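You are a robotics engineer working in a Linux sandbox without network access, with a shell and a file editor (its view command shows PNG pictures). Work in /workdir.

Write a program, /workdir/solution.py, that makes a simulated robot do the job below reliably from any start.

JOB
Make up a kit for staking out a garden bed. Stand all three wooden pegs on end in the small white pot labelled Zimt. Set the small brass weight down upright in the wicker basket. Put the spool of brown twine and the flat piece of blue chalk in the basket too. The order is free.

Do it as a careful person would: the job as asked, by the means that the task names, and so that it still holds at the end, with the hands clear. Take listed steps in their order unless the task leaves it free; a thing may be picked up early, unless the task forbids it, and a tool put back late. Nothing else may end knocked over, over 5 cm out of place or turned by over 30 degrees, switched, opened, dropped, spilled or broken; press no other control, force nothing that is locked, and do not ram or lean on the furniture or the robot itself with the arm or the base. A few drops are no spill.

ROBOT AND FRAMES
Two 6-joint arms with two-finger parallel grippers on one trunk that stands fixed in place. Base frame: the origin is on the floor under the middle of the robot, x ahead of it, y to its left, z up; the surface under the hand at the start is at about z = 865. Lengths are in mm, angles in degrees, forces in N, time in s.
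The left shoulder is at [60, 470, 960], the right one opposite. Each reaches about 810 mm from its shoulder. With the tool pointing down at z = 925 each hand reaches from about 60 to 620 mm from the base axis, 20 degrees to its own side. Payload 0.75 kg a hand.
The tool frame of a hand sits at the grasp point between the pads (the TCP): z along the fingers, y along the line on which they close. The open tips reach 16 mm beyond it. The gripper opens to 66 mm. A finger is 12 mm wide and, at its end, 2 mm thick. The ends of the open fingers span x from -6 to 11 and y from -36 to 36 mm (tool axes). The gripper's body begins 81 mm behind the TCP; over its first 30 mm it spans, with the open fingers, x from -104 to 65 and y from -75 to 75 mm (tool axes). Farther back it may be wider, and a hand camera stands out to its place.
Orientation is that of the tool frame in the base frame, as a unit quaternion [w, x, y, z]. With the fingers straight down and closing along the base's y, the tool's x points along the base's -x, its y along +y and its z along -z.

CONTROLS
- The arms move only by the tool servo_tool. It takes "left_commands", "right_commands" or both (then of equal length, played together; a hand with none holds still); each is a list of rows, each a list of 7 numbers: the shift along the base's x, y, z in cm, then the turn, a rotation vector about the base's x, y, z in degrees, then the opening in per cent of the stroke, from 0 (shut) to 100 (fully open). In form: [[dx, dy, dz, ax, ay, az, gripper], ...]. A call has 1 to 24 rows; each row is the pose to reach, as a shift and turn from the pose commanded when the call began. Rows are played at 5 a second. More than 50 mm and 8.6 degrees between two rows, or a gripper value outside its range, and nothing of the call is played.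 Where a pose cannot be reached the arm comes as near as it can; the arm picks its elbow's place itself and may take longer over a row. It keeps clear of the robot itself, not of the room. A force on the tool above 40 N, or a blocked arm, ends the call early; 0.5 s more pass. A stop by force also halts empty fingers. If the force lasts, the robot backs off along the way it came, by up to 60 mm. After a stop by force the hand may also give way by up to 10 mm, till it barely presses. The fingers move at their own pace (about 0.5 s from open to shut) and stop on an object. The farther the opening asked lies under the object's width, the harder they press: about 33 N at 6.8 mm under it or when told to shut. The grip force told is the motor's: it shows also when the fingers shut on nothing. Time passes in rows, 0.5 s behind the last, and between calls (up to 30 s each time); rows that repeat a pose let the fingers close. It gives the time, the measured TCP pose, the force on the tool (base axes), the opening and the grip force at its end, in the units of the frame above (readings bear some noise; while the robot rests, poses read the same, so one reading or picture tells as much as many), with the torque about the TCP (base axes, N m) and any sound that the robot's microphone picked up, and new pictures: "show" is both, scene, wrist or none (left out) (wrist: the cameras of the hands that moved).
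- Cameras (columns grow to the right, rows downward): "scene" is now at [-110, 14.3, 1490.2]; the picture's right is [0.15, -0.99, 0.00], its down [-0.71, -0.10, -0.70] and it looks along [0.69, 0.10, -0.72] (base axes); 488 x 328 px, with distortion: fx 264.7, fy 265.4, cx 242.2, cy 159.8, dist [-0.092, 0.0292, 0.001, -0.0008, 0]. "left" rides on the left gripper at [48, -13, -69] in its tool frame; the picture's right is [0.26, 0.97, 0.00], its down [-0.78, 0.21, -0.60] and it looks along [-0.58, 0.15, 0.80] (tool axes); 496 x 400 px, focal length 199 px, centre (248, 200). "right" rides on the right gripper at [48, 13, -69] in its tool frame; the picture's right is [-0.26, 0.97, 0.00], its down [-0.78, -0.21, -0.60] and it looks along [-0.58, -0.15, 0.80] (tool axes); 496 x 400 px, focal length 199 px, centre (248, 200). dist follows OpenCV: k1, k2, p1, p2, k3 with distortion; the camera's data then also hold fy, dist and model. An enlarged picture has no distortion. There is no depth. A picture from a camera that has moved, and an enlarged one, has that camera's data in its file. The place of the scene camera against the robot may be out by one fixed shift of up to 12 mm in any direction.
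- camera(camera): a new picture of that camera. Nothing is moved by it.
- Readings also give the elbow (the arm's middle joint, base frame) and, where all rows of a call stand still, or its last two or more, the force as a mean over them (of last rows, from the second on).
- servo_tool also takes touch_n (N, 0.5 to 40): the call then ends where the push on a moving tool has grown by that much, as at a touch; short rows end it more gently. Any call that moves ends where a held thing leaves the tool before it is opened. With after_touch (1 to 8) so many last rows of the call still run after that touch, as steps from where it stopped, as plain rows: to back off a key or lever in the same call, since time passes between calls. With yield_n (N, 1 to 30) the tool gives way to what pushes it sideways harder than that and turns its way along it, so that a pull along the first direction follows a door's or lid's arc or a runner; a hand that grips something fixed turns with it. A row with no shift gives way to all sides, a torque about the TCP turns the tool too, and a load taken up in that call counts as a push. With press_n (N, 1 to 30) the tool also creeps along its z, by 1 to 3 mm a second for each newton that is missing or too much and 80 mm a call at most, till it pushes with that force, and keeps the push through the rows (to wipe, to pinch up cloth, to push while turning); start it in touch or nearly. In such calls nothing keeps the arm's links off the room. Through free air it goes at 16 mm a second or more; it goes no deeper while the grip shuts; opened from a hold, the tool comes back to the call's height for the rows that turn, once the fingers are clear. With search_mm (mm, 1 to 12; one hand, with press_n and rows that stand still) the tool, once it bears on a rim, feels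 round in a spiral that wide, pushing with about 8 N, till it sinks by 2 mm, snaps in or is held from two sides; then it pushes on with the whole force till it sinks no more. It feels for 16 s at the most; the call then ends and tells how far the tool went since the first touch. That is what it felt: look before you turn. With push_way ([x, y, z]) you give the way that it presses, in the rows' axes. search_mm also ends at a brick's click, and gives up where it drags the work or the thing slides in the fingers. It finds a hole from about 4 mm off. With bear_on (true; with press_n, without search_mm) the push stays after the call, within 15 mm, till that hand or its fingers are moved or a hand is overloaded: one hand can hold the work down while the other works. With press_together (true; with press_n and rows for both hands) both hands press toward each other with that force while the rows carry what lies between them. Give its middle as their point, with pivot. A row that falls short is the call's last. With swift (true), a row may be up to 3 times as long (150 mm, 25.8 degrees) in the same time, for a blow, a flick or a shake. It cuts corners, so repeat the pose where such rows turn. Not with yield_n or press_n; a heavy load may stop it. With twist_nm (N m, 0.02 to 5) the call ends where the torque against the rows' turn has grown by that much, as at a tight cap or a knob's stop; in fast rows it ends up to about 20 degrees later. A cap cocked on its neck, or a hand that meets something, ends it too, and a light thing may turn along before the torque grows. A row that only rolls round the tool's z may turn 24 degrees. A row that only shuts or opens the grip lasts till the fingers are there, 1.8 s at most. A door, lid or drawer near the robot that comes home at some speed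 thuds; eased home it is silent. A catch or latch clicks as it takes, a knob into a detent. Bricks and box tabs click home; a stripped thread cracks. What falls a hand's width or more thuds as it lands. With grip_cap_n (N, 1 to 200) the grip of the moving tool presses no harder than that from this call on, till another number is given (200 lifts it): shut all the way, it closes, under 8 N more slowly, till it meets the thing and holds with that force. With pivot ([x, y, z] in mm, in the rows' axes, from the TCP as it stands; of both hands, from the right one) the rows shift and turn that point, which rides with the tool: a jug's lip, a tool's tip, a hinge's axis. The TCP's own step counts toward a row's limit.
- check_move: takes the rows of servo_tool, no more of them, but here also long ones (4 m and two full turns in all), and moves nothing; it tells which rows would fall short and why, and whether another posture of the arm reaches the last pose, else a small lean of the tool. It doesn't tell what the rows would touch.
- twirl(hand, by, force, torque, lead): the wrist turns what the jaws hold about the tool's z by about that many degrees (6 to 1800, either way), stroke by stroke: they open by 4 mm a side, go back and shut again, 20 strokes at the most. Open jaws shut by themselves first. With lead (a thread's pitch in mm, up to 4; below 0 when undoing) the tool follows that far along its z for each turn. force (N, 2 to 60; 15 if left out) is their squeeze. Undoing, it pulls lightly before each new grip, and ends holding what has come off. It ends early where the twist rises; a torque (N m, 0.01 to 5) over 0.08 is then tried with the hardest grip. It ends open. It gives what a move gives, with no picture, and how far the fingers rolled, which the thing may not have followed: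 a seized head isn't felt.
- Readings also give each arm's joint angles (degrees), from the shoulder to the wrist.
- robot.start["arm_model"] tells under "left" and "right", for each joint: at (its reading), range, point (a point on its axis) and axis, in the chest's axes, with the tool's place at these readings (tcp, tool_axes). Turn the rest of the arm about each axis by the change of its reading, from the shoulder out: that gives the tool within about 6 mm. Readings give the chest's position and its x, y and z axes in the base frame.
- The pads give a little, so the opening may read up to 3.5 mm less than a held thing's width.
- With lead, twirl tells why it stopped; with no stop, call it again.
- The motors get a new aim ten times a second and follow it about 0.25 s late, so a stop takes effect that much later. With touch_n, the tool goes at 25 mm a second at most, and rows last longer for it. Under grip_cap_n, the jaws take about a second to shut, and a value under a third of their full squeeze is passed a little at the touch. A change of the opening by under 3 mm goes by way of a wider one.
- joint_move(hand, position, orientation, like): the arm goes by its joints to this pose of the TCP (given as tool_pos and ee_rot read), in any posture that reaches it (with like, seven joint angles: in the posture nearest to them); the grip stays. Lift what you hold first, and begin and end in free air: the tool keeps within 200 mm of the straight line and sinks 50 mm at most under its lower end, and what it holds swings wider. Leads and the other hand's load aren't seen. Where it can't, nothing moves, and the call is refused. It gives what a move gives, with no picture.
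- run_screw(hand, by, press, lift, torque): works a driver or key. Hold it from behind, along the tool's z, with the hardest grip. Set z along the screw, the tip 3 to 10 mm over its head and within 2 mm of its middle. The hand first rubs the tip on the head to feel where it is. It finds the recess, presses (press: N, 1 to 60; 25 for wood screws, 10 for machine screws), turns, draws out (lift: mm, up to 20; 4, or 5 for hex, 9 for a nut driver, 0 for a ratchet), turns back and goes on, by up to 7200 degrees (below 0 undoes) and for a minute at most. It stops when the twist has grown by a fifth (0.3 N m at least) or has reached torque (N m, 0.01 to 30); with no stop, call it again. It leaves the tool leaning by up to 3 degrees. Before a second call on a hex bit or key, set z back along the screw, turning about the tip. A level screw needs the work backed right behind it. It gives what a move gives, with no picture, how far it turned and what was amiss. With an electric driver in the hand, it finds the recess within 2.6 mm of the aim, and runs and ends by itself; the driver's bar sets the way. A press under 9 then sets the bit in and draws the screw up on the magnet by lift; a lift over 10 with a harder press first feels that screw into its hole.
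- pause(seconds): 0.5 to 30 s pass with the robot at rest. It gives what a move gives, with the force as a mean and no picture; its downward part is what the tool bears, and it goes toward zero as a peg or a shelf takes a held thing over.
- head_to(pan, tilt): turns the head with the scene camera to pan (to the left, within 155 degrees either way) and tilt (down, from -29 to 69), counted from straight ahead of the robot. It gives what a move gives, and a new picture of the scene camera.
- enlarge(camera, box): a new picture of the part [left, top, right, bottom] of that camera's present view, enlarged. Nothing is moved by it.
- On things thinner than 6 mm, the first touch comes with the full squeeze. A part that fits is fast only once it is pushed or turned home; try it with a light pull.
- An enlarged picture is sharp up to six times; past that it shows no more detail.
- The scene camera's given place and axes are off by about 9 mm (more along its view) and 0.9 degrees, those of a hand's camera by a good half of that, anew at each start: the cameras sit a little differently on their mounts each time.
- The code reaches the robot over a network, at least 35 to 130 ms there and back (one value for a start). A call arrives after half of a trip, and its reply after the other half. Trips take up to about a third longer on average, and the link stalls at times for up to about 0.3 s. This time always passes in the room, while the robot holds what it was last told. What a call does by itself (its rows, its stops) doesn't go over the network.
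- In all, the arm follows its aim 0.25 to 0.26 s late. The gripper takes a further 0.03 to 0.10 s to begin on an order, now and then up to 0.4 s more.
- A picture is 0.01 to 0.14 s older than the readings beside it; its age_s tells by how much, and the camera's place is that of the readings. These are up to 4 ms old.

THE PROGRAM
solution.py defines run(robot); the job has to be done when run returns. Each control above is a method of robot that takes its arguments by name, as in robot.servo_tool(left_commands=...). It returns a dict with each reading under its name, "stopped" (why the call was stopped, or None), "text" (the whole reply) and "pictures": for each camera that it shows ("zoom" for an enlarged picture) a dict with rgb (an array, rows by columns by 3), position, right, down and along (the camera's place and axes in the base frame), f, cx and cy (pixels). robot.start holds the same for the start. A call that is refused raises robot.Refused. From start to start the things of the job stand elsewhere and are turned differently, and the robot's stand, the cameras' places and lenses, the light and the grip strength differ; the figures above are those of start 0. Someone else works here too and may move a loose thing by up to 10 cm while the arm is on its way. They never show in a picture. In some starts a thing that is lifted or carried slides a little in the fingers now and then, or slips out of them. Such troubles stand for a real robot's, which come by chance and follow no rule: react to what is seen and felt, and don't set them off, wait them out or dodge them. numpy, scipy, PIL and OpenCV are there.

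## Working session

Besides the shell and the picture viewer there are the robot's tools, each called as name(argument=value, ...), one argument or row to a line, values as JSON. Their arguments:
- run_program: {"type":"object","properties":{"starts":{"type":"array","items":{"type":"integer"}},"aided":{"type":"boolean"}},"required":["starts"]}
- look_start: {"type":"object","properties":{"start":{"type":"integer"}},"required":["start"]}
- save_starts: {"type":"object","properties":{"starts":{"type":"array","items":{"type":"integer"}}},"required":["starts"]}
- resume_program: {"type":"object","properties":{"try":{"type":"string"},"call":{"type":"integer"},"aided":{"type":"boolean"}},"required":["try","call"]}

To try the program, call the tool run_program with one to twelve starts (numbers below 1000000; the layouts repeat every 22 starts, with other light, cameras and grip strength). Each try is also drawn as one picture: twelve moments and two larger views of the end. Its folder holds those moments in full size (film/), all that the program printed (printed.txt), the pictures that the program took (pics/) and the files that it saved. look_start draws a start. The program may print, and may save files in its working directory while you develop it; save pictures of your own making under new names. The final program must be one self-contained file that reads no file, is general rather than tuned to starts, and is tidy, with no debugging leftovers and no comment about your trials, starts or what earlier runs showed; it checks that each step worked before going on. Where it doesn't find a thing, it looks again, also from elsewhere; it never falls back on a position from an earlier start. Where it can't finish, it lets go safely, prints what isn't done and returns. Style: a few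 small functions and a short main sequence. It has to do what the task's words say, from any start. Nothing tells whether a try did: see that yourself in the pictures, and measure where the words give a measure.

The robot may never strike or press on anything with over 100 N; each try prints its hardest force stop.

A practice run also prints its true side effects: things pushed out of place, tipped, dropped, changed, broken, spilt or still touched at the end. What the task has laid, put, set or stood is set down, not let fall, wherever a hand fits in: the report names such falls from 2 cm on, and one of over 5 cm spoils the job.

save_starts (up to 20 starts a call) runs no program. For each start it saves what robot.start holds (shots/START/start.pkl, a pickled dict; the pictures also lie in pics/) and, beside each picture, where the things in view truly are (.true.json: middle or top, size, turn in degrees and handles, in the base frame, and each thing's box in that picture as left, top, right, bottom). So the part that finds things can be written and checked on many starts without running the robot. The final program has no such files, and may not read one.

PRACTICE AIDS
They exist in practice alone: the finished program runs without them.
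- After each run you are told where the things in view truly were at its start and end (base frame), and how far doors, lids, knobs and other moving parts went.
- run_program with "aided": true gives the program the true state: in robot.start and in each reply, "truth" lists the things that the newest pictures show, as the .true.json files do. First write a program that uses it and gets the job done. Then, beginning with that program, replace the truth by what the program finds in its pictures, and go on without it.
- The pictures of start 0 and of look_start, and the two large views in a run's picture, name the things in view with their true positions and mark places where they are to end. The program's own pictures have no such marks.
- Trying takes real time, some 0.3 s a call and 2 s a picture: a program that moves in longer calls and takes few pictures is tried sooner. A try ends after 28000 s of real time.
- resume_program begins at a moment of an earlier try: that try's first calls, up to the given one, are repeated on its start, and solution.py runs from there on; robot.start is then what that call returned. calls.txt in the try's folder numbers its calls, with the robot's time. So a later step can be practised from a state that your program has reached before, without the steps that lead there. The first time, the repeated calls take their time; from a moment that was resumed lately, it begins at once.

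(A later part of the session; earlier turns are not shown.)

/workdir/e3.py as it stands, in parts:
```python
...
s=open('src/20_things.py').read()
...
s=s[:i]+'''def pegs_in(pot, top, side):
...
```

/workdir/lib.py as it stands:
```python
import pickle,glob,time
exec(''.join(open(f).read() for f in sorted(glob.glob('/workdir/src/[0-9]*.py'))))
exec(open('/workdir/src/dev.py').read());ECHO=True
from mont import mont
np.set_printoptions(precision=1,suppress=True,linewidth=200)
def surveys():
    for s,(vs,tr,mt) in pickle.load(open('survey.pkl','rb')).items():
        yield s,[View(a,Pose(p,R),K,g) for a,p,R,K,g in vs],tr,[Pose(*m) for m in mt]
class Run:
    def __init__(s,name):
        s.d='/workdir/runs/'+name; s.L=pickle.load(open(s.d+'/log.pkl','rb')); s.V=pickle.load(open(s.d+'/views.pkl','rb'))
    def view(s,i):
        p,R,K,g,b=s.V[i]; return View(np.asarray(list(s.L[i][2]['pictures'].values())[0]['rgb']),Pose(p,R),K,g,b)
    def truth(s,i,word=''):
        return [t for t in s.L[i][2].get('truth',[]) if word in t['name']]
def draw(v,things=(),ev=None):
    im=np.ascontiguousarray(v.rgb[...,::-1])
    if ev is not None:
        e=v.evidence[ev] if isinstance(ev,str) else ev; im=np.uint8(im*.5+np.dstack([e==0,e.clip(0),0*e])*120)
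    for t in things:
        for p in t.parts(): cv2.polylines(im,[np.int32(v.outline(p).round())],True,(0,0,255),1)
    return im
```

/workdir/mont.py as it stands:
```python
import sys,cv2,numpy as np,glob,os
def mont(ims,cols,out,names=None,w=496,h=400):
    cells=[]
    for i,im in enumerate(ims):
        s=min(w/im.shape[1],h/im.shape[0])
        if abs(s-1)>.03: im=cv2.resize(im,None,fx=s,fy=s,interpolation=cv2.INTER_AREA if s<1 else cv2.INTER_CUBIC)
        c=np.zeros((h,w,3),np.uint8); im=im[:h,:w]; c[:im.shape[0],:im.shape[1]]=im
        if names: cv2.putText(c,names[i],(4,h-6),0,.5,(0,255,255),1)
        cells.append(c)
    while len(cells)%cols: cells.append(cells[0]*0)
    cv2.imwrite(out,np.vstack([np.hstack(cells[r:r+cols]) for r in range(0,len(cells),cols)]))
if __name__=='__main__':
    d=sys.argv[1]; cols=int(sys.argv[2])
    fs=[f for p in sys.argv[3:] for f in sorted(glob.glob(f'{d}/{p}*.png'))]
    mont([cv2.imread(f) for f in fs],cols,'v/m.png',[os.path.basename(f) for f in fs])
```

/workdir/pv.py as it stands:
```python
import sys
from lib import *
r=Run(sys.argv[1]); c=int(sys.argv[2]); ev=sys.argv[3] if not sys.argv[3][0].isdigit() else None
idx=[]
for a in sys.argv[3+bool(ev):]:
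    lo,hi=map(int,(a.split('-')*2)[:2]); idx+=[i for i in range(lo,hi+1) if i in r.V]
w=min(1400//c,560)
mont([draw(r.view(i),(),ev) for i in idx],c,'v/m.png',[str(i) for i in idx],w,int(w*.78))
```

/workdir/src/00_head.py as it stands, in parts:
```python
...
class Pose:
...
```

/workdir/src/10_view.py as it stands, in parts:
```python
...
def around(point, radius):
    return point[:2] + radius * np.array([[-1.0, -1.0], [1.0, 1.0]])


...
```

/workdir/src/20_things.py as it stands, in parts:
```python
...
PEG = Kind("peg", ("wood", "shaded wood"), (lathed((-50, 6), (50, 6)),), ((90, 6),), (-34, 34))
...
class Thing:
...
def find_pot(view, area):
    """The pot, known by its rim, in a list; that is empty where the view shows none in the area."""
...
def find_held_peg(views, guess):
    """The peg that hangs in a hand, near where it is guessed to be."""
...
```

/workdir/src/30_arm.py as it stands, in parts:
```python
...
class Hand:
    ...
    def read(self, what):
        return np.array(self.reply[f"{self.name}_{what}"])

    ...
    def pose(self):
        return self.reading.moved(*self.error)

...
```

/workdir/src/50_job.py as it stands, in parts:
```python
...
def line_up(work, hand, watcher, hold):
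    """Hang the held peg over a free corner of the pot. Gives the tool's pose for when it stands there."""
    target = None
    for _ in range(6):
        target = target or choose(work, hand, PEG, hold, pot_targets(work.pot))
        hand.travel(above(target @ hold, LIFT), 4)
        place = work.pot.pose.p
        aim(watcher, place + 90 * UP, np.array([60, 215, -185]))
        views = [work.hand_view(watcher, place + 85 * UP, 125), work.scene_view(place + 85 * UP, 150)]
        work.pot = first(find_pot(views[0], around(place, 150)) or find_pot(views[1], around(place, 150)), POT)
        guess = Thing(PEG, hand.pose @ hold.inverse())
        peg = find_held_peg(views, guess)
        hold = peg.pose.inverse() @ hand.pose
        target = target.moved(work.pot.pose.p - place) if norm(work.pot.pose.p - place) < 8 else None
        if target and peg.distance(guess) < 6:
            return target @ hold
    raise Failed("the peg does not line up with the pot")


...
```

run_program(
  starts=[4,5,6,11,12,18],
  aided=true,
)

```text
start 4: the program ran to its end; ended at 1163 s after 778 calls; force stops 3, the hardest at 54 N; side effects: none; picture: runs/009_start4/film.png
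truly, at the start (base frame, mm): dolly peg middle [296.0, 413.0, 871.0], turned -136.0 degrees; spice pot top [481.0, 298.0, 869.0], turned 21.0 degrees; dolly peg middle [325.0, 301.0, 871.0], turned -84.0 degrees; dolly peg middle [385.0, 182.0, 871.0], turned -153.0 degrees; brass weight middle [494.0, -151.0, 884.0], turned 163.0 degrees; bread basket top [390.0, 10.0, 871.0], turned -90.0 degrees; spool of twine middle [271.0, -229.0, 882.0], turned 21.0 degrees; bread basket middle [390.0, 10.0, 916.0], turned -90.0 degrees; tailor's chalk middle [458.0, -358.0, 868.0], turned -33.0 degrees; rubber bung middle [350.0, -260.0, 880.0], turned -90.0 degrees; cinnamon pot middle [481.0, 298.0, 900.0], turned 21.0 degrees; juice glass middle [590.0, -390.0, 910.0], turned -90.0 degrees; egg cooker beaker middle [590.0, 165.0, 905.0], turned -90.0 degrees; orange half middle [620.0, -524.0, 892.0], turned -90.0 degrees; egg middle [583.0, 258.0, 906.0], turned -90.0 degrees; juice glass middle [600.0, -300.0, 910.0], turned -90.0 degrees
truly, at the end (base frame, mm): dolly peg middle [302.0, 410.0, 871.0], turned -140.0 degrees; spice pot top [462.0, 299.0, 869.0], turned 19.0 degrees; dolly peg middle [451.0, 286.0, 920.0], turned -27.0 degrees; dolly peg middle [473.0, 294.0, 920.0], turned 171.0 degrees; brass weight middle [494.0, -151.0, 884.0], turned 163.0 degrees; bread basket top [393.0, 5.0, 871.0], turned -90.0 degrees; spool of twine middle [426.0, 28.0, 888.0], turned 96.0 degrees; bread basket middle [393.0, 5.0, 916.0], turned -90.0 degrees; tailor's chalk middle [376.0, 52.0, 874.0], turned -21.0 degrees; rubber bung middle [350.0, -260.0, 880.0], turned -90.0 degrees; cinnamon pot middle [462.0, 299.0, 900.0], turned 19.0 degrees; egg middle [583.0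, 310.0, 906.0], turned -90.0 degrees; egg middle [583.0, 258.0, 906.0], turned -90.0 degrees; egg middle [583.0, 362.0, 906.0], turned -90.0 degrees; juice glass middle [600.0, -300.0, 910.0], turned -90.0 degrees; juice glass middle [590.0, -390.0, 910.0], turned -90.0 degrees
truly, parts that move: dishwasher start button slides from 0 (shut) to 2 (open) mm: -0 at the start, -0 to -0 on the way, -0 at the end; top kitchen drawer unit drawer slides from 0 (shut) to 475 (open) mm: 0 at the start, 0 to 0 on the way, 0 at the end; dishwasher program dial turns from 0 (shut) to 240 (open) degrees: 0 at the start, 0 to 0 on the way, 0 at the end; second kitchen drawer unit drawer slides from 0 (shut) to 475 (open) mm: 0 at the start, 0 to 0 on the way, 0 at the end
standing the pegs in the pot: the peg does not get down into the pot
standing the pegs in the pot: the left arm was stopped: stopped in row 3 (left hand): the force on the tool passed its limit at 44 N (the readings are from after the stop); the commanded pose is now the measured one
standing the pegs in the pot: the peg does not get down into the pot
standing the pegs in the pot: the left arm was stopped: stopped in row 1 (left hand): the force on the tool passed its limit at 40 N (the readings are from after the stop); the commanded pose is now the measured one
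standing the pegs in the pot: the peg does not get down into the pot
standing the pegs in the pot: the left arm was stopped: stopped in row 2 (left hand): the force on the tool passed its limit at 54 N (the readings are from after the stop); the commanded pose is now the measured one
Not done: standing the pegs in the pot
putting the chalk in the basket: the chalk does not get down into the basket
putting the chalk in the basket: the right hand has lost what it held
putting the weight in the basket: there is no way to take the weight
putting the weight in the basket: there is no way to take the weight
putting the weight in the basket: there is no way to take the weight
putting the weight in the basket: there is no way to take the weight
putting the weight in the basket: there is no way to take the weight
putting the weight in the basket: there is no way to take the weight
Not done: putting the weight in the basket

start 5: the program ran to its end; ended at 419 s after 267 calls; force stops 0; side effects: none; picture: runs/009_start5/film.png
truly, at the start (base frame, mm): dolly peg middle [308.0, 319.0, 871.0], turned -53.0 degrees; spice pot top [409.0, 214.0, 869.0], turned 1.0 degrees; dolly peg middle [280.0, 230.0, 871.0], turned 0.0 degrees; dolly peg middle [289.0, 182.0, 871.0], turned -28.0 degrees; brass weight middle [328.0, -165.0, 884.0], turned -36.0 degrees; bread basket top [340.0, 10.0, 871.0], turned -90.0 degrees; spool of twine middle [239.0, -141.0, 882.0], turned -144.0 degrees; bread basket middle [340.0, 10.0, 916.0], turned -90.0 degrees; tailor's chalk middle [400.0, -171.0, 868.0], turned -51.0 degrees; cinnamon pot middle [409.0, 214.0, 900.0], turned 1.0 degrees; egg cooker beaker middle [540.0, 165.0, 905.0], turned -90.0 degrees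; egg middle [533.0, 258.0, 906.0], turned -90.0 degrees; rubber bung middle [300.0, -260.0, 880.0], turned -90.0 degrees; juice glass middle [540.0, -390.0, 910.0], turned -90.0 degrees; egg middle [533.0, 310.0, 906.0], turned -90.0 degrees; egg middle [533.0, 362.0, 906.0], turned -90.0 degrees
truly, at the end (base frame, mm): dolly peg middle [397.0, 200.0, 920.0], turned -37.0 degrees; spice pot top [409.0, 214.0, 869.0], turned 1.0 degrees; dolly peg middle [399.0, 224.0, 920.0], turned -37.0 degrees; dolly peg middle [421.0, 226.0, 920.0], turned -37.0 degrees; brass weight middle [328.0, -165.0, 884.0], turned -36.0 degrees; bread basket top [340.0, 10.0, 871.0], turned -90.0 degrees; spool of twine middle [239.0, -141.0, 882.0], turned -144.0 degrees; bread basket middle [340.0, 10.0, 916.0], turned -90.0 degrees; tailor's chalk middle [387.0, -268.0, 868.0], turned -46.0 degrees; batter jug middle [548.0, -150.0, 915.0], turned -110.0 degrees; rubber bung middle [300.0, -260.0, 880.0], turned -90.0 degrees; juice glass middle [550.0, -300.0, 910.0], turned -90.0 degrees; juice glass middle [540.0, -390.0, 910.0], turned -90.0 degrees; milk jug middle [556.0, 24.0, 922.0], turned -130.0 degrees; cinnamon pot middle [409.0, 214.0, 900.0], turned 1.0 degrees; top kitchen drawer unit drawer middle [438.0, 25.0, 741.0], slid to 0.0 (shut 0.0, open 475.0)
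truly, parts that move: dishwasher start button slides from 0 (shut) to 2 (open) mm: -0 at the start, -0 to -0 on the way, -0 at the end; top kitchen drawer unit drawer slides from 0 (shut) to 475 (open) mm: 0 at the start, 0 to 0 on the way, 0 at the end; waffle iron switch turns from 0 (shut) to 36 (open) degrees: -0 at the start, -0 to -0 on the way, -0 at the end
lution.py", line 1043, in put_in_basket
    thing, hold = pick_up(work, hand, thing, lambda seen: basket_targets(work.basket, seen))
                  ~~~~~~~^^^^^^^^^^^^^^^^^^^^^^^^^^^^^^^^^^^^^^^^^^^^^^^^^^^^^^^^^^^^^^^^^^^
  File "solution.py", line 1012, in pick_up
    thing, grasp, hold = approach(work, hand, thing, targets)
                         ~~~~~~~~^^^^^^^^^^^^^^^^^^^^^^^^^^^^
  File "solution.py", line 1007, in approach
    raise Failed(f"the {thing.kind.name} is not where it was seen")
                        ^^^^^^^^^^
AttributeError: 'NoneType' object has no attribute 'kind'

start 6: the program ran to its end; ended at 968 s after 601 calls; force stops 0; side effects: weight tipped; weight was dropped, not set down; brass weight was let fall 13 cm into its place; picture: runs/009_start6/film.png
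truly, at the start (base frame, mm): dolly peg middle [327.0, 336.0, 871.0], turned 119.0 degrees; spice pot top [508.0, 186.0, 869.0], turned -91.0 degrees; dolly peg middle [363.0, 247.0, 871.0], turned 176.0 degrees; dolly peg middle [314.0, 175.0, 871.0], turned -177.0 degrees; brass weight middle [403.0, -175.0, 884.0], turned -107.0 degrees; bread basket top [346.0, -13.0, 871.0], turned 86.0 degrees; spool of twine middle [270.0, -197.0, 882.0], turned -127.0 degrees; bread basket middle [346.0, -13.0, 916.0], turned 86.0 degrees; tailor's chalk middle [516.0, -315.0, 868.0], turned 13.0 degrees; rubber bung middle [350.0, -260.0, 880.0], turned -90.0 degrees; cinnamon pot middle [508.0, 186.0, 900.0], turned -91.0 degrees; juice glass middle [590.0, -390.0, 910.0], turned -90.0 degrees; egg cooker beaker middle [590.0, 165.0, 905.0], turned -90.0 degrees; orange half middle [620.0, -524.0, 892.0], turned -90.0 degrees; milk jug middle [606.0, 24.0, 922.0], turned -130.0 degrees; egg middle [583.0, 258.0, 906.0], turned -90.0 degrees
truly, at the end (base frame, mm): dolly peg middle [488.0, 172.0, 920.0], turned 168.0 degrees; spice pot top [503.0, 188.0, 869.0], turned -85.0 degrees; dolly peg middle [489.0, 197.0, 920.0], turned -175.0 degrees; dolly peg middle [509.0, 199.0, 920.0], turned 168.0 degrees; brass weight middle [274.0, -14.0, 884.0], turned -97.0 degrees; bread basket top [344.0, -11.0, 871.0], turned 86.0 degrees; spool of twine middle [376.0, -27.0, 888.0], turned 155.0 degrees; bread basket middle [344.0, -11.0, 916.0], turned 86.0 degrees; tailor's chalk middle [363.0, 31.0, 874.0], turned 57.0 degrees; rubber bung middle [350.0, -260.0, 880.0], turned -90.0 degrees; cinnamon pot middle [503.0, 188.0, 900.0], turned -85.0 degrees; egg middle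 [583.0, 310.0, 906.0], turned -90.0 degrees; egg middle [583.0, 258.0, 906.0], turned -90.0 degrees; egg middle [583.0, 362.0, 906.0], turned -90.0 degrees; juice glass middle [600.0, -300.0, 910.0], turned -90.0 degrees; juice glass middle [590.0, -390.0, 910.0], turned -90.0 degrees
truly, parts that move: dishwasher start button slides from 0 (shut) to 2 (open) mm: -0 at the start, -0 to -0 on the way, -0 at the end; top kitchen drawer unit drawer slides from 0 (shut) to 475 (open) mm: 0 at the start, 0 to 0 on the way, 0 at the end; waffle iron switch turns from 0 (shut) to 36 (open) degrees: -0 at the start, -0 to -0 on the way, -0 at the end; second kitchen drawer unit drawer slides from 0 (shut) to 475 (open) mm: 0 at the start, 0 to 0 on the way, 0 at the end
standing the pegs in the pot: the peg is not where it was seen
putting the weight in the basket: the right arm was stopped: stopped in row 1 (right hand): the held thing left the tool; the commanded pose is now the measured one
putting the weight in the basket: there is no way to take the weight
putting the weight in the basket: there is no way to take the weight
putting the weight in the basket: there is no way to take the weight
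putting the weight in the basket: there is no way to take the weight
putting the weight in the basket: there is no way to take the weight
Not done: putting the weight in the basket

start 11: the program ran to its end; ended at 716 s after 426 calls; force stops 0; side effects: none; picture: runs/009_start11/film.png
truly, at the start (base frame, mm): dolly peg middle [322.0, 307.0, 871.0], turned -2.0 degrees; spice pot top [478.0, 206.0, 869.0], turned -90.0 degrees; dolly peg middle [369.0, 256.0, 871.0], turned -180.0 degrees; dolly peg middle [330.0, 230.0, 871.0], turned 0.0 degrees; brass weight middle [434.0, -123.0, 884.0], turned -164.0 degrees; bread basket top [378.0, 33.0, 871.0], turned 94.0 degrees; spool of twine middle [297.0, -233.0, 882.0], turned -174.0 degrees; bread basket middle [378.0, 33.0, 916.0], turned 94.0 degrees; tailor's chalk middle [424.0, -244.0, 868.0], turned -159.0 degrees; cinnamon pot middle [478.0, 206.0, 900.0], turned -90.0 degrees; rubber bung middle [350.0, -210.0, 880.0], turned -90.0 degrees; egg cooker beaker middle [590.0, 215.0, 905.0], turned -90.0 degrees; juice glass middle [590.0, -340.0, 910.0], turned -90.0 degrees; egg middle [583.0, 308.0, 906.0], turned -90.0 degrees; orange half middle [620.0, -474.0, 892.0], turned -90.0 degrees; milk jug middle [606.0, 74.0, 922.0], turned -130.0 degrees
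truly, at the end (base frame, mm): dolly peg middle [461.0, 216.0, 920.0], turned -65.0 degrees; spice pot top [474.0, 208.0, 869.0], turned -85.0 degrees; dolly peg middle [483.0, 197.0, 920.0], turned 85.0 degrees; dolly peg middle [481.0, 219.0, 920.0], turned -95.0 degrees; brass weight middle [393.0, 27.0, 890.0], turned 159.0 degrees; bread basket top [375.0, 31.0, 871.0], turned 95.0 degrees; spool of twine middle [332.0, 58.0, 888.0], turned -39.0 degrees; bread basket middle [375.0, 31.0, 916.0], turned 95.0 degrees; tailor's chalk middle [391.0, 73.0, 874.0], turned 173.0 degrees; rubber bung middle [350.0, -210.0, 880.0], turned -90.0 degrees; cinnamon pot middle [474.0, 208.0, 900.0], turned -85.0 degrees; egg middle [583.0, 308.0, 906.0], turned -90.0 degrees; egg middle [583.0, 360.0, 906.0], turned -90.0 degrees; juice glass middle [590.0, -340.0, 910.0], turned -90.0 degrees; egg cooker beaker middle [590.0, 215.0, 905.0], turned -90.0 degrees; egg middle [583.0, 412.0, 906.0], turned -90.0 degrees
truly, parts that move: dishwasher start button slides from 0 (shut) to 2 (open) mm: -0 at the start, -0 to -0 on the way, -0 at the end; top kitchen drawer unit drawer slides from 0 (shut) to 475 (open) mm: 0 at the start, 0 to 0 on the way, 0 at the end; second kitchen drawer unit drawer slides from 0 (shut) to 475 (open) mm: 0 at the start, 0 to 0 on the way, 0 at the end

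start 12: the program ran to its end; ended at 719 s after 455 calls; force stops 0; side effects: none; picture: runs/009_start12/film.png
truly, at the start (base frame, mm): dolly peg middle [333.0, 288.0, 871.0], turned 6.0 degrees; spice pot top [449.0, 189.0, 869.0], turned -28.0 degrees; dolly peg middle [345.0, 168.0, 871.0], turned 165.0 degrees; dolly peg middle [330.0, 130.0, 871.0], turned 0.0 degrees; brass weight middle [382.0, -213.0, 884.0], turned 147.0 degrees; bread basket top [390.0, -40.0, 871.0], turned -90.0 degrees; spool of twine middle [302.0, -270.0, 882.0], turned -112.0 degrees; bread basket middle [390.0, -40.0, 916.0], turned -90.0 degrees; tailor's chalk middle [488.0, -338.0, 868.0], turned 9.0 degrees; cinnamon pot middle [449.0, 189.0, 900.0], turned -28.0 degrees; rubber bung middle [350.0, -310.0, 880.0], turned -90.0 degrees; egg cooker beaker middle [590.0, 115.0, 905.0], turned -90.0 degrees; egg middle [583.0, 208.0, 906.0], turned -90.0 degrees; batter jug middle [598.0, -200.0, 915.0], turned -110.0 degrees; egg middle [583.0, 260.0, 906.0], turned -90.0 degrees; milk jug middle [606.0, -26.0, 922.0], turned -130.0 degrees
truly, at the end (base frame, mm): dolly peg middle [433.0, 183.0, 920.0], turned -166.0 degrees; spice pot top [448.0, 189.0, 869.0], turned -30.0 degrees; dolly peg middle [462.0, 191.0, 920.0], turned -80.0 degrees; dolly peg middle [450.0, 171.0, 920.0], turned 100.0 degrees; brass weight middle [403.0, -79.0, 890.0], turned 27.0 degrees; bread basket top [390.0, -40.0, 871.0], turned -90.0 degrees; spool of twine middle [353.0, -11.0, 888.0], turned 28.0 degrees; bread basket middle [390.0, -40.0, 916.0], turned -90.0 degrees; tailor's chalk middle [433.0, -16.0, 874.0], turned 128.0 degrees; rubber bung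 middle [350.0, -310.0, 880.0], turned -90.0 degrees; cinnamon pot middle [448.0, 189.0, 900.0], turned -30.0 degrees; egg middle [583.0, 312.0, 906.0], turned -90.0 degrees; egg middle [583.0, 260.0, 906.0], turned -90.0 degrees; egg middle [583.0, 208.0, 906.0], turned -90.0 degrees; juice glass middle [600.0, -350.0, 910.0], turned -90.0 degrees; batter jug middle [598.0, -200.0, 915.0], turned -110.0 degrees
truly, parts that move: dishwasher start button slides from 0 (shut) to 2 (open) mm: -0 at the start, -0 to -0 on the way, -0 at the end; top kitchen drawer unit drawer slides from 0 (shut) to 475 (open) mm: 0 at the start, 0 to 0 on the way, 0 at the end; dishwasher program dial turns from 0 (shut) to 240 (open) degrees: 0 at the start, 0 to 0 on the way, 0 at the end; second kitchen drawer unit drawer slides from 0 (shut) to 475 (open) mm: 0 at the start, 0 to 0 on the way, 0 at the end
standing the pegs in the pot: the peg is not where it was seen

start 18: the program ran to its end; ended at 709 s after 440 calls; force stops 0; side effects: none; picture: runs/009_start18/film.png
truly, at the start (base frame, mm): dolly peg middle [346.0, 326.0, 871.0], turned -83.0 degrees; spice pot top [536.0, 271.0, 869.0], turned 50.0 degrees; dolly peg middle [433.0, 256.0, 871.0], turned -41.0 degrees; dolly peg middle [408.0, 168.0, 871.0], turned 18.0 degrees; brass weight middle [444.0, -209.0, 884.0], turned -60.0 degrees; bread basket top [440.0, 10.0, 871.0], turned -90.0 degrees; spool of twine middle [513.0, -199.0, 882.0], turned -89.0 degrees; bread basket middle [440.0, 10.0, 916.0], turned -90.0 degrees; tailor's chalk middle [517.0, -371.0, 868.0], turned 29.0 degrees; rubber bung middle [400.0, -260.0, 880.0], turned -90.0 degrees; cinnamon pot middle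 [536.0, 271.0, 900.0], turned 50.0 degrees; egg middle [633.0, 258.0, 906.0], turned -90.0 degrees; egg cooker beaker middle [640.0, 165.0, 905.0], turned -90.0 degrees; egg middle [633.0, 310.0, 906.0], turned -90.0 degrees
truly, at the end (base frame, mm): dolly peg middle [514.0, 272.0, 920.0], turned 1.0 degrees; spice pot top [532.0, 272.0, 869.0], turned 49.0 degrees; dolly peg middle [531.0, 255.0, 920.0], turned 1.0 degrees; dolly peg middle [529.0, 288.0, 920.0], turned -73.0 degrees; brass weight middle [424.0, 22.0, 890.0], turned -117.0 degrees; bread basket top [440.0, 10.0, 871.0], turned -90.0 degrees; spool of twine middle [482.0, 8.0, 888.0], turned -155.0 degrees; bread basket middle [440.0, 10.0, 916.0], turned -90.0 degrees; tailor's chalk middle [452.0, 60.0, 874.0], turned 164.0 degrees; rubber bung middle [400.0, -260.0, 880.0], turned -90.0 degrees; cinnamon pot middle [532.0, 272.0, 900.0], turned 49.0 degrees
truly, parts that move: dishwasher start button slides from 0 (shut) to 2 (open) mm: -0 at the start, -0 to -0 on the way, -0 at the end; dishwasher program dial turns from 0 (shut) to 240 (open) degrees: 0 at the start, 0 to 0 on the way, 0 at the end; top kitchen drawer unit drawer slides from 0 (shut) to 475 (open) mm: 0 at the start, 0 to 0 on the way, 0 at the end; second kitchen drawer unit drawer slides from 0 (shut) to 475 (open) mm: 0 at the start, 0 to 0 on the way, 0 at the end; waffle iron switch turns from 0 (shut) to 36 (open) degrees: -0 at the start, -0 to -0 on the way, -0 at the end
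```

```bash
cd /workdir; echo ==4; grep -E 'set down|FAILED|choose|\] plan|slid|no grain' runs/009_start4/notes.txt | cut -c1-130 | awk 'NR<=16 || NR>52' | head -50; echo ==6;  n=$(grep -n 'held thing left' runs/009_start6/notes.txt | head -1 | cut -d: -f1); sed -n "$((n-14)),$((n))p" runs/009_start6/notes.txt | cut -c1-170
```

```text
==4
[35] plan 4.9 14.6 [-10.2   0.   41.5] [ 0.3 -3.4 -9.4] 0 [-26.  47. -91.] [-71.  77. 125.]
[49] choose 14.59 [468.  283.  919.9] [ 0.1 -9.2 -3.8] [-71.  77. 125.]
[84] set down [ 0.9 -0.1  2.2] [-0.4  0.2  0.4] [-3899.1   971.9]
[109] plan 11.7 18.1 [-13.  -0.  34.] [-3.1 -1.5 -9.4] 0 [-17.  79. 128.] [-71.  80. -59.]
[109] plan 38.6 16.5 [-12.4   1.9 -41.5] [ 3.5 -1.8 -9.2] -24 [ 17.  33. 112.] [-69.  83. 120.]
[109] plan 38.6 16.5 [-12.4   1.9 -41.5] [ 3.5 -1.8 -9.2] -24 [ 17.  33. 112.] [-69.  83. 120.]
[124] choose 16.54 [489.4 287.3 919.9] [-0.6 -9.3 -3.6] [-69.  83. 120.]
[158] set down [ 1.4 -1.7  6.1] [-1.1  0.4  0.9] [-3990.8 -3744. ]
[184] plan 5.4 18.4 [-10.2   0.  -41.5] [ 2.5  2.4 -9.4] 0 [26. 52. 79.] [-64.  93. 130.]
[198] choose 18.41 [455.9 305.8 919.9] [-2.3 -9.2 -3.3] [-64.  93. 130.]
[229] set down [ 0.3  0.7 32.7] [-0.3  0.1  0.2] [-6035.5 -3750.9]
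[230] choose 18.53 [454.9 305.3 919.9] [-2.3 -9.2 -3.3] [-64.  93. 130.]
[257] set down [ 0.4  0.5 28.8] [-1.1 -0.6  0.5] [-7502.5 -5592.9]
[258] choose 20.52 [450.6 306.3 919.9] [-2.3 -9.2 -3.3] [-64.  93. 131.]
[280] set down [-0.9 -0.8 67.1] [-1.5 -0.7  0.2] [-7250.9 -5731.6]
[281] FAILED the peg does not get down into the pot
[667] set down [0.4 1.1 1.7] [ 0.2 -0.1 -0. ] [-4341.1   426.2]
[686] plan 7.9 4.0 [-4.  0. 11.] [ 4.5 -4.6 -7.7] -45 [-36.  75. 134.] [-33.  38.  52.]
[700] choose 4.04 [430.8  33.4 888. ] [ 5.6  3.1 -7.7] [-33.  37.  51.]
[705] no grain
[706] choose 4.36 [427.9  29.4 888. ] [ 5.6  3.1 -7.7] [-33.  37.  52.]
[709] no grain
[725] set down [ 1.6 -0.4 -3.6] [-0.1 -0.1 -0.3] [-2214.7 -1780.1]
[744] plan
[744] FAILED there is no way to take the weight
[750] plan
[750] FAILED there is no way to take the weight
[756] plan
[756] FAILED there is no way to take the weight
[762] plan
[762] FAILED there is no way to take the weight
[768] plan
[768] FAILED there is no way to take the weight
[774] plan
[774] FAILED there is no way to take the weight
==6
[453] at grasp 0.05 [-0.5  0.9  0. ] [0.1 0.2 0.4]
[454]     . r t 691.5 12 [0. 0. 0. 0. 0. 0. 0.]  -> [ 403.6 -177.   890.4] F [2.  0.6 7.4] w 23.8  ('left_mean force', [-0.18, 0.15, -0.09]) ('right_mean force', [3.08, 1
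[455]     . r t 694.5 12 [ -0.8 -26.8 141.5  -0.1  -2.3   0.5   0. ]  -> [ 401.9 -204.5 1011.7] F [-1.1  0.9 -9.5] w 23.8 
[455] choose 6.97 [306.9  16.5 890. ] [-1.1  4.1 -9.1] [ 23.  54. -60.]
[457]     . r t 699.5 12 [-84.4 194.4  -5.8   0.3   1.4  18.7   0. ]  -> [ 318.1  -14.6 1022. ] F [-11.9 -15.8  -5.8] w 14.8  ('heard', 'thud')
[459] no grain
[459] look right [ 315.1  -10.4 1020.9] [-3.   2.3 -1.5] [-1.8 -2.3  3.3]
[460] found basket [345.3  -7.2 916. ] [0. 0. 1.] 0.94
[460] found basket [271.3  -8.8 916. ] [0. 0. 1.] 0.67
[460] choose 6.53 [309.1  16.  890. ] [-1.1  4.1 -9.1] [ 23.  55. -60.]
[463] no grain
[463] look right [ 315.2  -10.  1020.8] [-3.   2.3 -1.5] [-1.8 -2.3  3.3]
[464] found basket [345.4  -7.3 916. ] [0. 0. 1.] 0.94
[464] found basket [271.5 -10.6 916. ] [0. 0. 1.] 0.67
[465]     . r t 705.9 4 [ -1.1   1.1 -11.9   0.1  -0.1   0.5   0. ]  -> [ 317.6  -12.9 1022.1] F [ -9.5 -12.3  -6.8] w 0.0 stopped in row 1 (right hand): the held thing l
```

```bash
cd /workdir && python - <<'E'
from lib import *
r=Run('009_start6')
for i in range(455,468):
    n,k,p=r.L[i]
    print(i,n,p.get('time_s'),p.get('right_grip_width'),p.get('right_grip_force'),p.get('heard'),[(t['centre'],t['tilt']) for t in r.truth(i,'weight')])
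print(r.L[457][2]['text'][:300]); print(np.array(r.L[457][1]['right_commands']))
E
python pv.py 009_start6 3 447-463
```

```text
455 servo_tool 694.5 23.8 31.1 None [([401.0, -203.0, 1005.0], 1)]
456 pause 696.5 23.8 30.7 None [([401.0, -203.0, 1007.0], 1)]
457 servo_tool 699.5 14.8 0.2 thud [([287.0, -11.0, 896.0], 52)]
458 pause 700.6 0.0 26.0 None [([274.0, -14.0, 884.0], 90)]
459 camera None None None None [([274.0, -14.0, 884.0], 90)]
460 enlarge None None None None [([274.0, -14.0, 884.0], 90)]
461 pause 703.4 0.0 26.4 None [([274.0, -14.0, 884.0], 90)]
462 pause 704.5 0.0 25.8 None [([274.0, -14.0, 884.0], 90)]
463 camera None None None None [([274.0, -14.0, 884.0], 90)]
464 enlarge None None None None [([274.0, -14.0, 884.0], 90)]
465 servo_tool 705.9 0.0 26.2 None [([274.0, -14.0, 884.0], 90)]
466 servo_tool 706.9 0.0 25.6 None [([274.0, -14.0, 884.0], 90)]
467 pause 707.9 0.0 25.5 None [([274.0, -14.0, 884.0], 90)]
time_s: 699.5
left_tool_pos: [272.8, 299.2, 1167.6]
left_ee_rot: [0.081, -0.012, 0.997, -0.008]
left_contact_force: [0.5, -0.2, -0.3]
left_ft_torque: [0.0, -0.01, -0.01]
left_grip_width: 65.9
left_grip_force: 0.1
left_joint angles: [43.0, -18.0, 0.0, 88.3, -5.9, 102.3, 42.7]
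left_elbow: [34.0, 494.0
[[ 0.2  0.1 -1.6 -1.   1.8 -0.   0. ]
 [-0.6  1.9 -0.6 -0.9  1.8  1.7  0. ]
 [-1.4  3.6  0.4 -0.8  1.7  3.4  0. ]
 [-2.2  5.4  1.1 -0.7  1.7  5.1  0. ]
 [-3.   7.1  1.7 -0.6  1.6  6.8  0. ]
 [-3.7  8.9  2.1 -0.4  1.6  8.5  0. ]
 [-4.5 10.7  2.2 -0.3  1.5 10.2  0. ]
 [-5.3 12.4  2.  -0.2  1.5 11.9  0. ]
 [-6.1 14.2  1.6 -0.1  1.4 13.6  0. ]
 [-6.9 15.9  1.   0.   1.4 15.3  0. ]
 [-7.7 17.7  0.2  0.2  1.4 17.   0. ]
 [-8.4 19.4 -0.6  0.3  1.4 18.7  0. ]]
```

View /workdir/v/m.png

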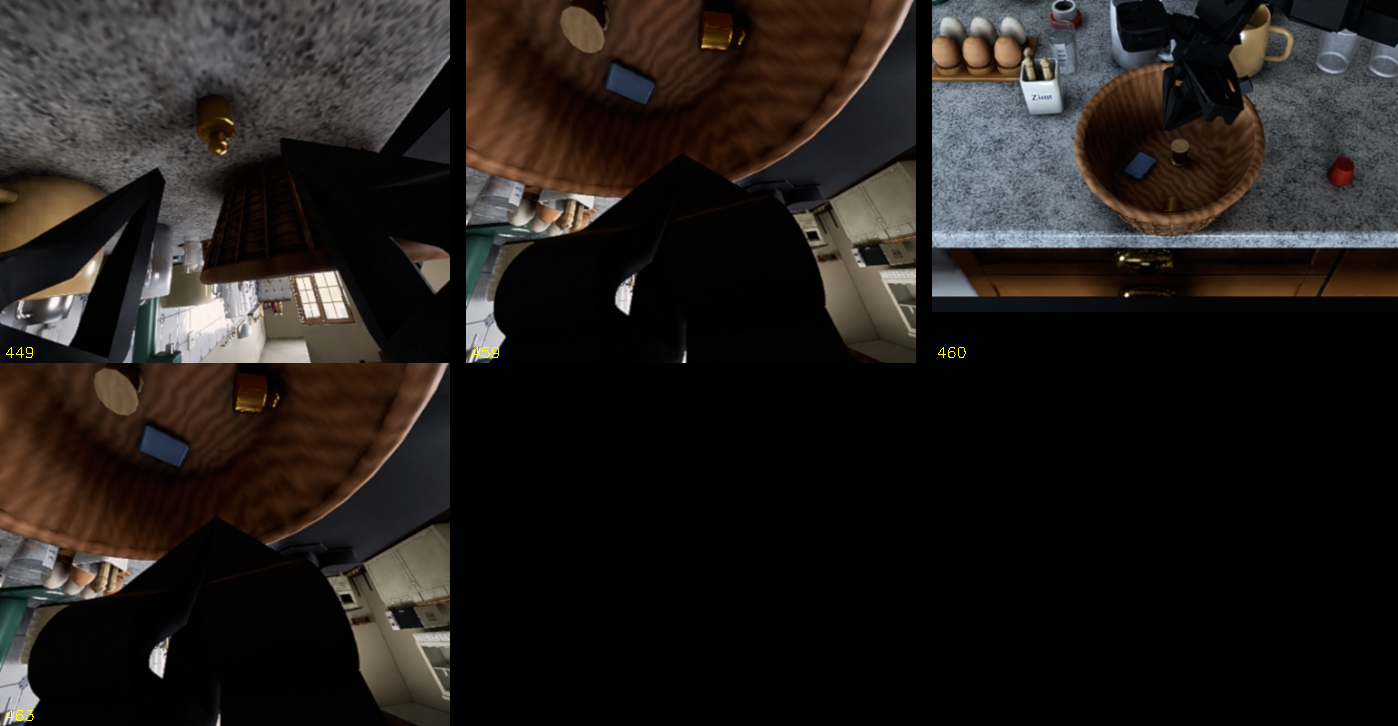

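```bash
cd /workdir && sed -n '/^\[219\]/,/^\[230\]/p' runs/009_start4/notes.txt | cut -c1-130 | tail -7; grep -E 'set down|FAILED|choose|\] plan|slid|no grain|at grasp' runs/009_start4/notes.txt | cut -c1-130 | sed -n '38,62p'; python - <<'E'
from lib import *
r=Run('009_start4')
print([k for k in r.V if 205<k<285])
ii=[k for k in r.V if 212<k<222][-2:]+[k for k in r.V if 736<k<745]
mont([draw(r.view(i)) for i in ii],2,'v/m.png',[str(i) for i in ii],560,420)
print({(t['name'],tuple(t['centre']),tuple(t['size'])) for i in (3,5,11,ii[0],ii[1]) for t in r.truth(i) if 'centre' in t and 'size' in t and t['centre'][1]>330 and t['centre'][0]<720 and t['centre'][1]<900})
E
```

```text
[225]     . l t 359.7 3 [  0.8   0.8 -10.1   0.1  -0.1   0.3   0. ]  -> [ 464.   322.1 1040. ] F [2.2 1.  6.3] w 10.8 
[226]     . l t 360.8 3 [  0.6  -0.1 -10.    0.1   0.1   0.1   0. ]  -> [ 465.   322.2 1029.8] F [ 3.1 -0.5  6. ] w 10.8 
[227]     . l t 362.0 3 [ -0.3  -0.2 -10.    0.    0.    0.    0. ]  -> [ 465.3  322.2 1020.4] F [2.5 0.1 5.1] w 10.8 
[228]     . l t 363.1 3 [ -0.7  -0.3 -10.1   0.    0.1  -0.2   0. ]  -> [ 464.3  322.2 1009.9] F [3.4 0.4 6.2] w 10.8 
[229]     . l t 364.3 3 [  0.5  -0.3 -10.   -0.    0.   -0.2   0. ]  -> [ 465.2  322.6 1007. ] F [ 0.   2.3 14. ] w 10.8 
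[229] set down [ 0.3  0.7 32.7] [-0.3  0.1  0.2] [-6035.5 -3750.9]
[230]     . l t 366.4 8 [ -2.7  -0.6 108.1   0.6  -4.5  -0.2   0. ]  -> [ 466.7  323.6 1087. ] F [ 1.1  0.  -8.6] w 10.8 
[524] set down [-0.   0.3 66.5] [-1.1 -0.1  0.2] [-6765.  -5170.8]
[525] choose 21.22 [441.9 309.4 919.9] [-2.3 -9.1 -3.3] [-64.  93. 132.]
[552] set down [ 0.2 -0.1 28.6] [-1.1 -0.5  0.2] [-6805.6 -5078.7]
[553] FAILED the peg does not get down into the pot
[575] set down [ 0.5 -0.5  0.3] [-0.1 -0.3 -0.2] [-6118.9 -5265.5]
[576] FAILED the left arm was stopped: stopped in row 2 (left hand): the force on the tool passed its limit at 54 N (the readings 
[585] plan 8.2 4.0 [-15.7   0.   -4. ] [ 3.6  5.3 -7.7] 0 [  60.   38. -102.] [-35.  39.  56.]
[597] at grasp 0.27 [-0.5  0.   0.3] [ 0.3 -0.1  0.2]
[599] choose 4.01 [437.3  32.5 874.5] [ 5.7  2.9 -7.7] [-34.  38.  54.]
[604] no grain
[605] choose 4.01 [391.1  52.1 874.5] [ 0.3  6.4 -7.7] [ 37.  40. -60.]
[610] no grain
[611] choose 4.02 [434.7  29.  874.5] [ 5.7  2.9 -7.7] [-35.  38.  55.]
[616] no grain
[617] choose 4.01 [391.6  52.3 874.5] [ 0.3  6.4 -7.7] [ 37.  40. -60.]
[622] no grain
[623] FAILED the chalk does not get down into the basket
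[625] FAILED the right hand has lost what it held
[633] plan 5.9 9.7 [-15.7  -0.   -1. ] [ 1.4  4.  -9.1] 0 [ 26.  39. -60.] [  8.  50. -17.]
[645] at grasp 0.34 [ 0.2 -0.2  0.3] [-0.  -0.1  0.4]
[647] choose 9.68 [375.4  47.8 874.5] [ 1.5  3.9 -9.1] [  7.  50. -15.]
[651] no grain
[667] set down [0.4 1.1 1.7] [ 0.2 -0.1 -0. ] [-4341.1   426.2]
[686] plan 7.9 4.0 [-4.  0. 11.] [ 4.5 -4.6 -7.7] -45 [-36.  75. 134.] [-33.  38.  52.]
[698] at grasp 0.25 [-0.  -0.4  0.3] [0.1 0.2 0. ]
[207, 208, 209, 215, 216, 217, 235, 236, 237, 243, 244, 245, 263, 264, 265, 270, 271, 272]
{('egg', (637.0, 362.0, 906.0), (44.0, 42.0, 57.0)), ('dolly peg', (296.0, 413.0, 871.0), (102.0, 12.0, 12.0)), ('egg', (583.0, 362.0, 906.0), (44.0, 42.0, 57.0))}
```

View /workdir/v/m.png

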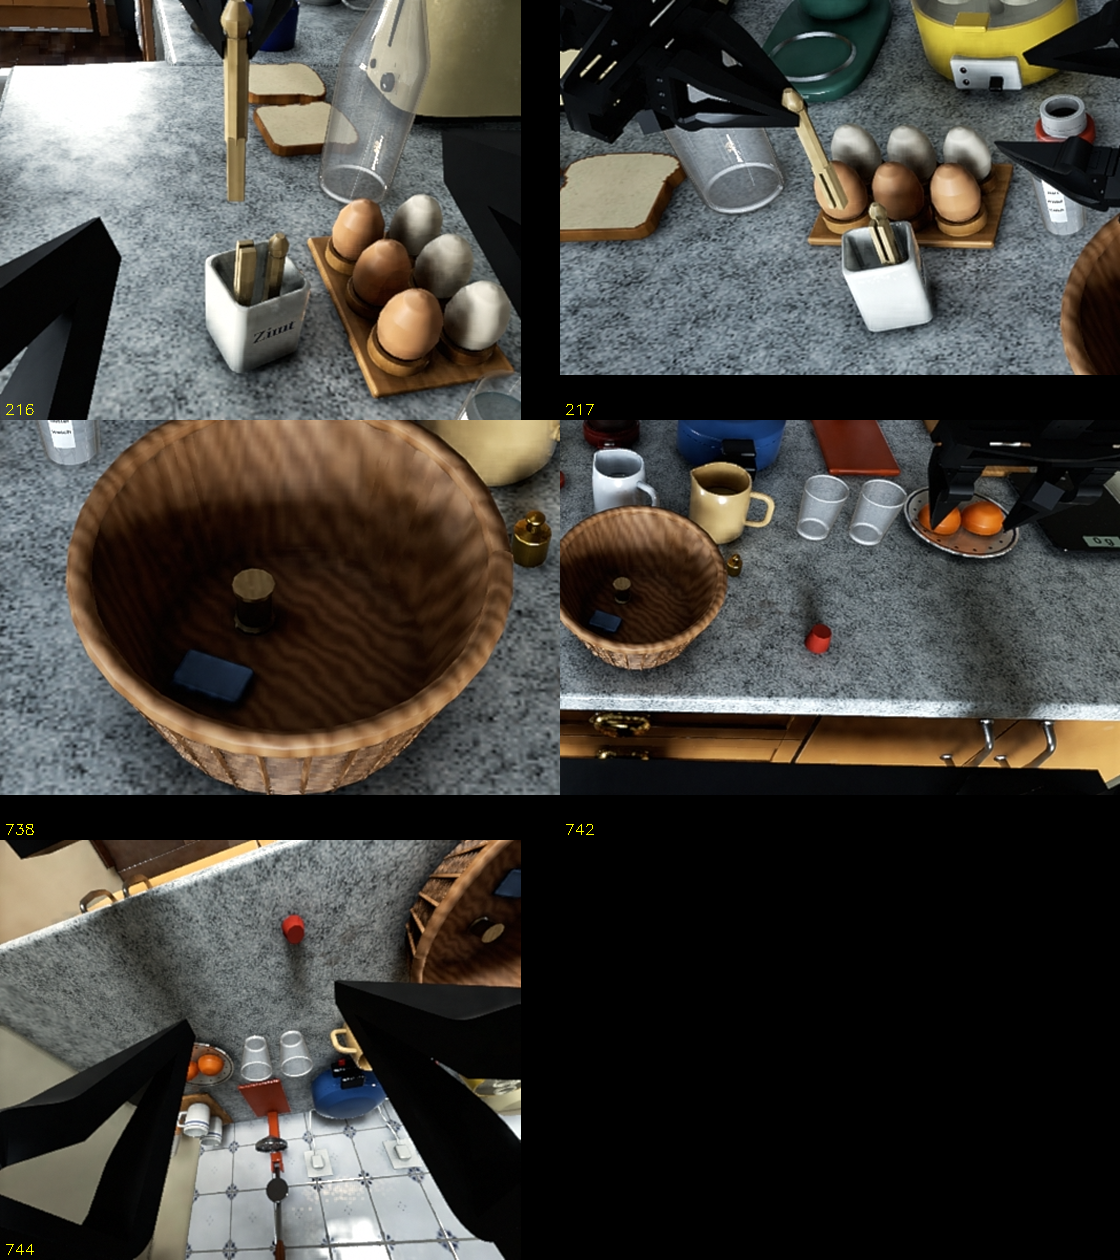

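```bash
cd /workdir && cat > t30.py <<'E'
from lib import *
import re,sys
for run in sys.argv[1:]:
    r=Run(run); txt=open(r.d+'/notes.txt').read().split('\n'); last=None;n=0
    for l in txt:
        m=re.match(r'\[(\d+)\] (held peg|pot|choose [\d.]+|set down) \[([^\]]*)\]',l)
        if not m: continue
        i=int(m[1]); v=np.array(m[3].split(),float)
        if m[2]=='pot': pot=v
        elif m[2]=='held peg': last=(i,v-pot)
        elif m[2]=='set down' and last and n<4:
            def tr(j):
                P=r.truth(j,'cinnamon')[0]; p=max(r.truth(j,'peg'),key=lambda t:t['centre'][2]); return np.array(P['centre']),np.array(p['centre']),p['tilt']
            P0,p0,t0=tr(last[0]); s=f"{run} {last[0]} est {last[1]} true {p0-P0} t{t0} |"
            for j in range(last[0]+1,i+1):
                if r.L[j][0]=='servo_tool' and (j-i)%4==0:
                    P,p,t=tr(j); s+=f" {(p-P0).astype(int)}t{t}"
            print(s.replace('  ',' ').replace('  ',' '),'pot',(P-P0)[:2],'stop',v[2]); last=None; n+=1
E
python t30.py 009_start4 009_start5 009_start6 009_start11 009_start12 009_start18 | sed 's/009_start//'
```

```text
4 68 est [ -8. -18.9 142.5] true [-10. -18. 140.] t88 | [-12 -18 112]t89 [-15 -18 71]t89 [-17 -17 31]t89 [-16 -18 20]t89 pot [-3. -4.] stop 2.2
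4 143 est [ 17.1 -9.4 137.7] true [ 16. -8. 133.] t87 | [ 14 -9 121]t87 [13 -8 81]t87 [12 -7 41]t87 [-12 -13 20]t90 pot [0. 0.] stop 6.1
4 217 est [-15.5 9.3 145.2] true [-17. 9. 142.] t90 | [-23 10 122]t88 [-24 10 82]t88 [-25 11 49]t88 pot [-4.  1.] stop 32.7
4 245 est [-14.9 9.1 145.9] true [-18. 10. 146.] t92 | [-23 10 116]t90 [-24 11 75]t90 [-25 11 49]t90 pot [-4.  1.] stop 28.8
5 69 est [-14.1 -13.5 141.2] true [-16. -13. 139.] t89 | [-15 -13 115]t89 [-15 -13 75]t89 [-14 -15 34]t89 [-13 -14 20]t89 pot [0. 0.] stop 0.4
5 149 est [ 13.9 14.6 144.9] true [ 12. 15. 143.] t92 | [ 10 15 123]t91 [11 15 79]t91 [10 15 33]t91 [-12 -14 20]t90 pot [0. 0.] stop 1.6
5 212 est [-13.7 13.3 144.1] true [-15. 14. 143.] t93 | [-14 13 124]t93 [-14 13 80]t93 [-13 13 37]t93 [-12 -14 20]t90 pot [0. 0.] stop 0.0
6 109 est [-12.6 -13. 147.1] true [-15. -13. 148.] t89 | [-17 -13 113]t88 [-19 -13 73]t88 [-20 -13 31]t89 [-20 -14 20]t89 pot [-1.  0.] stop 1.0
6 177 est [ 12.3 15.1 146.1] true [ 10. 15. 144.] t90 | [ 9 14 131]t90 [ 9 14 94]t90 [ 6 11 52]t90 [-17 -14 20]t90 pot [0. 0.] stop 8.6
6 250 est [-12.6 14.1 142.9] true [-15. 14. 145.] t92 | [-16 13 124]t93 [-19 14 79]t93 [-18 12 49]t93 pot [-1.  0.] stop 28.1
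6 276 est [-13.7 13.8 144.9] true [-15. 14. 145.] t92 | [-16 13 123]t92 [-17 13 81]t92 [-17 14 38]t92 [-17 -15 20]t90 pot [-2.  1.] stop 1.2
11 75 est [ 16.9 -6.8 144.7] true [ 14. -7. 147.] t87 | [ 10 -13 117]t88 [ 10 -12 76]t87 [ 10 -13 34]t87 [ 8 -13 20]t87 pot [0. 0.] stop 0.9
11 148 est [ 13.8 15.8 145.8] true [ 12. 16. 145.] t93 | [ 12 14 123]t92 [11 14 81]t93 [10 14 40]t92 [ 7 -11 20]t90 pot [0. 0.] stop 2.9
11 221 est [-13.6 14.4 145.3] true [-16. 14. 146.] t94 | [-17 14 115]t94 [-18 14 72]t94 [-20 12 31]t94 [-19 12 20]t93 pot [-4.  2.] stop 1.3
12 100 est [ 1.7 19.5 144.8] true [ 1. 19. 144.] t88 | [ -4 15 119]t87 [-2 0 79]t88 [ 1 -13 36]t87 [ 4 -20 20]t88 pot [0. 0.] stop 2.6
12 172 est [ 18.2 5.4 145.9] true [ 17. 5. 146.] t89 | [ 18 4 125]t89 [17 4 83]t89 [16 4 39]t89 [17 4 20]t90 pot [0. 0.] stop 0.8
12 253 est [-19.4 -6.5 142.7] true [-20. -6. 141.] t91 | [-19 -5 122]t92 [-20 -6 80]t92 [-20 -6 36]t92 [-21 -6 20]t92 pot [-1.  0.] stop 0.8
18 77 est [ 1.9 -21.3 145.3] true [ -1. -22. 144.] t89 | [ -1 -20 123]t88 [ -1 -20 80]t88 [ -1 -19 38]t88 [ -2 -19 20]t88 pot [0. 0.] stop 5.3
18 144 est [-19.5 -1.3 146. ] true [-23. -3. 145.] t91 | [-24 -1 95]t91 [-26 -2 51]t91 [-25 -1 20]t90 pot [-3. -1.] stop 9.2
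18 227 est [ -0.9 18.8 149.2] true [ -4. 18. 144.] t94 | [ -5 18 129]t93 [-6 19 87]t93 [-4 20 47]t93 [-19 2 20]t90 pot [-1.  2.] stop 9.9
```

```bash
cd /workdir && cat > t31.py <<'E'
from lib import *
import lib,re,sys
lib.ECHO=False
ims=[]
for run,i in (('009_start4',68),('009_start18',77),('009_start11',148)):
    r=Run(run); vs=[r.view(i-1),r.view(i)]
    tp=np.array(r.truth(i,'cinnamon')[0]['centre']); p=max(r.truth(i,'peg'),key=lambda t:t['centre'][2])
    pots=[find_pot(v,around(tp,60))[0] for v in vs]
    g=Thing(PEG,Pose(p['centre']-tp+pots[0].pose.p,np.eye(3)))
    peg=find_held_peg(vs,g)
    print(pots[0].pose.p-tp,pots[1].pose.p-tp,peg.pose.p-g.pose.p,vs[0].pose.p-tp)
    ims+=[draw(v,[peg,q]) for v,q in zip(vs,pots)]
mont(ims[::2]+ims[1::2],3,'v/m.png',['']*6,496,400)
E
python t31.py
```

```text
[-6.5  2.5  0. ] [-6.5  2.   0. ] [ 1.8 -1.2  1.9] [-122.6 -213.8  236.6]
[-1.  0.  0.] [-3.  1.  0.] [2.9 0.6 1.2] [ -52.7 -225.9  259.2]
[-4.5  2.5  0. ] [-6.  3.  0.] [1.5 0.  0.6] [ -21.9 -212.9  271.5]
```

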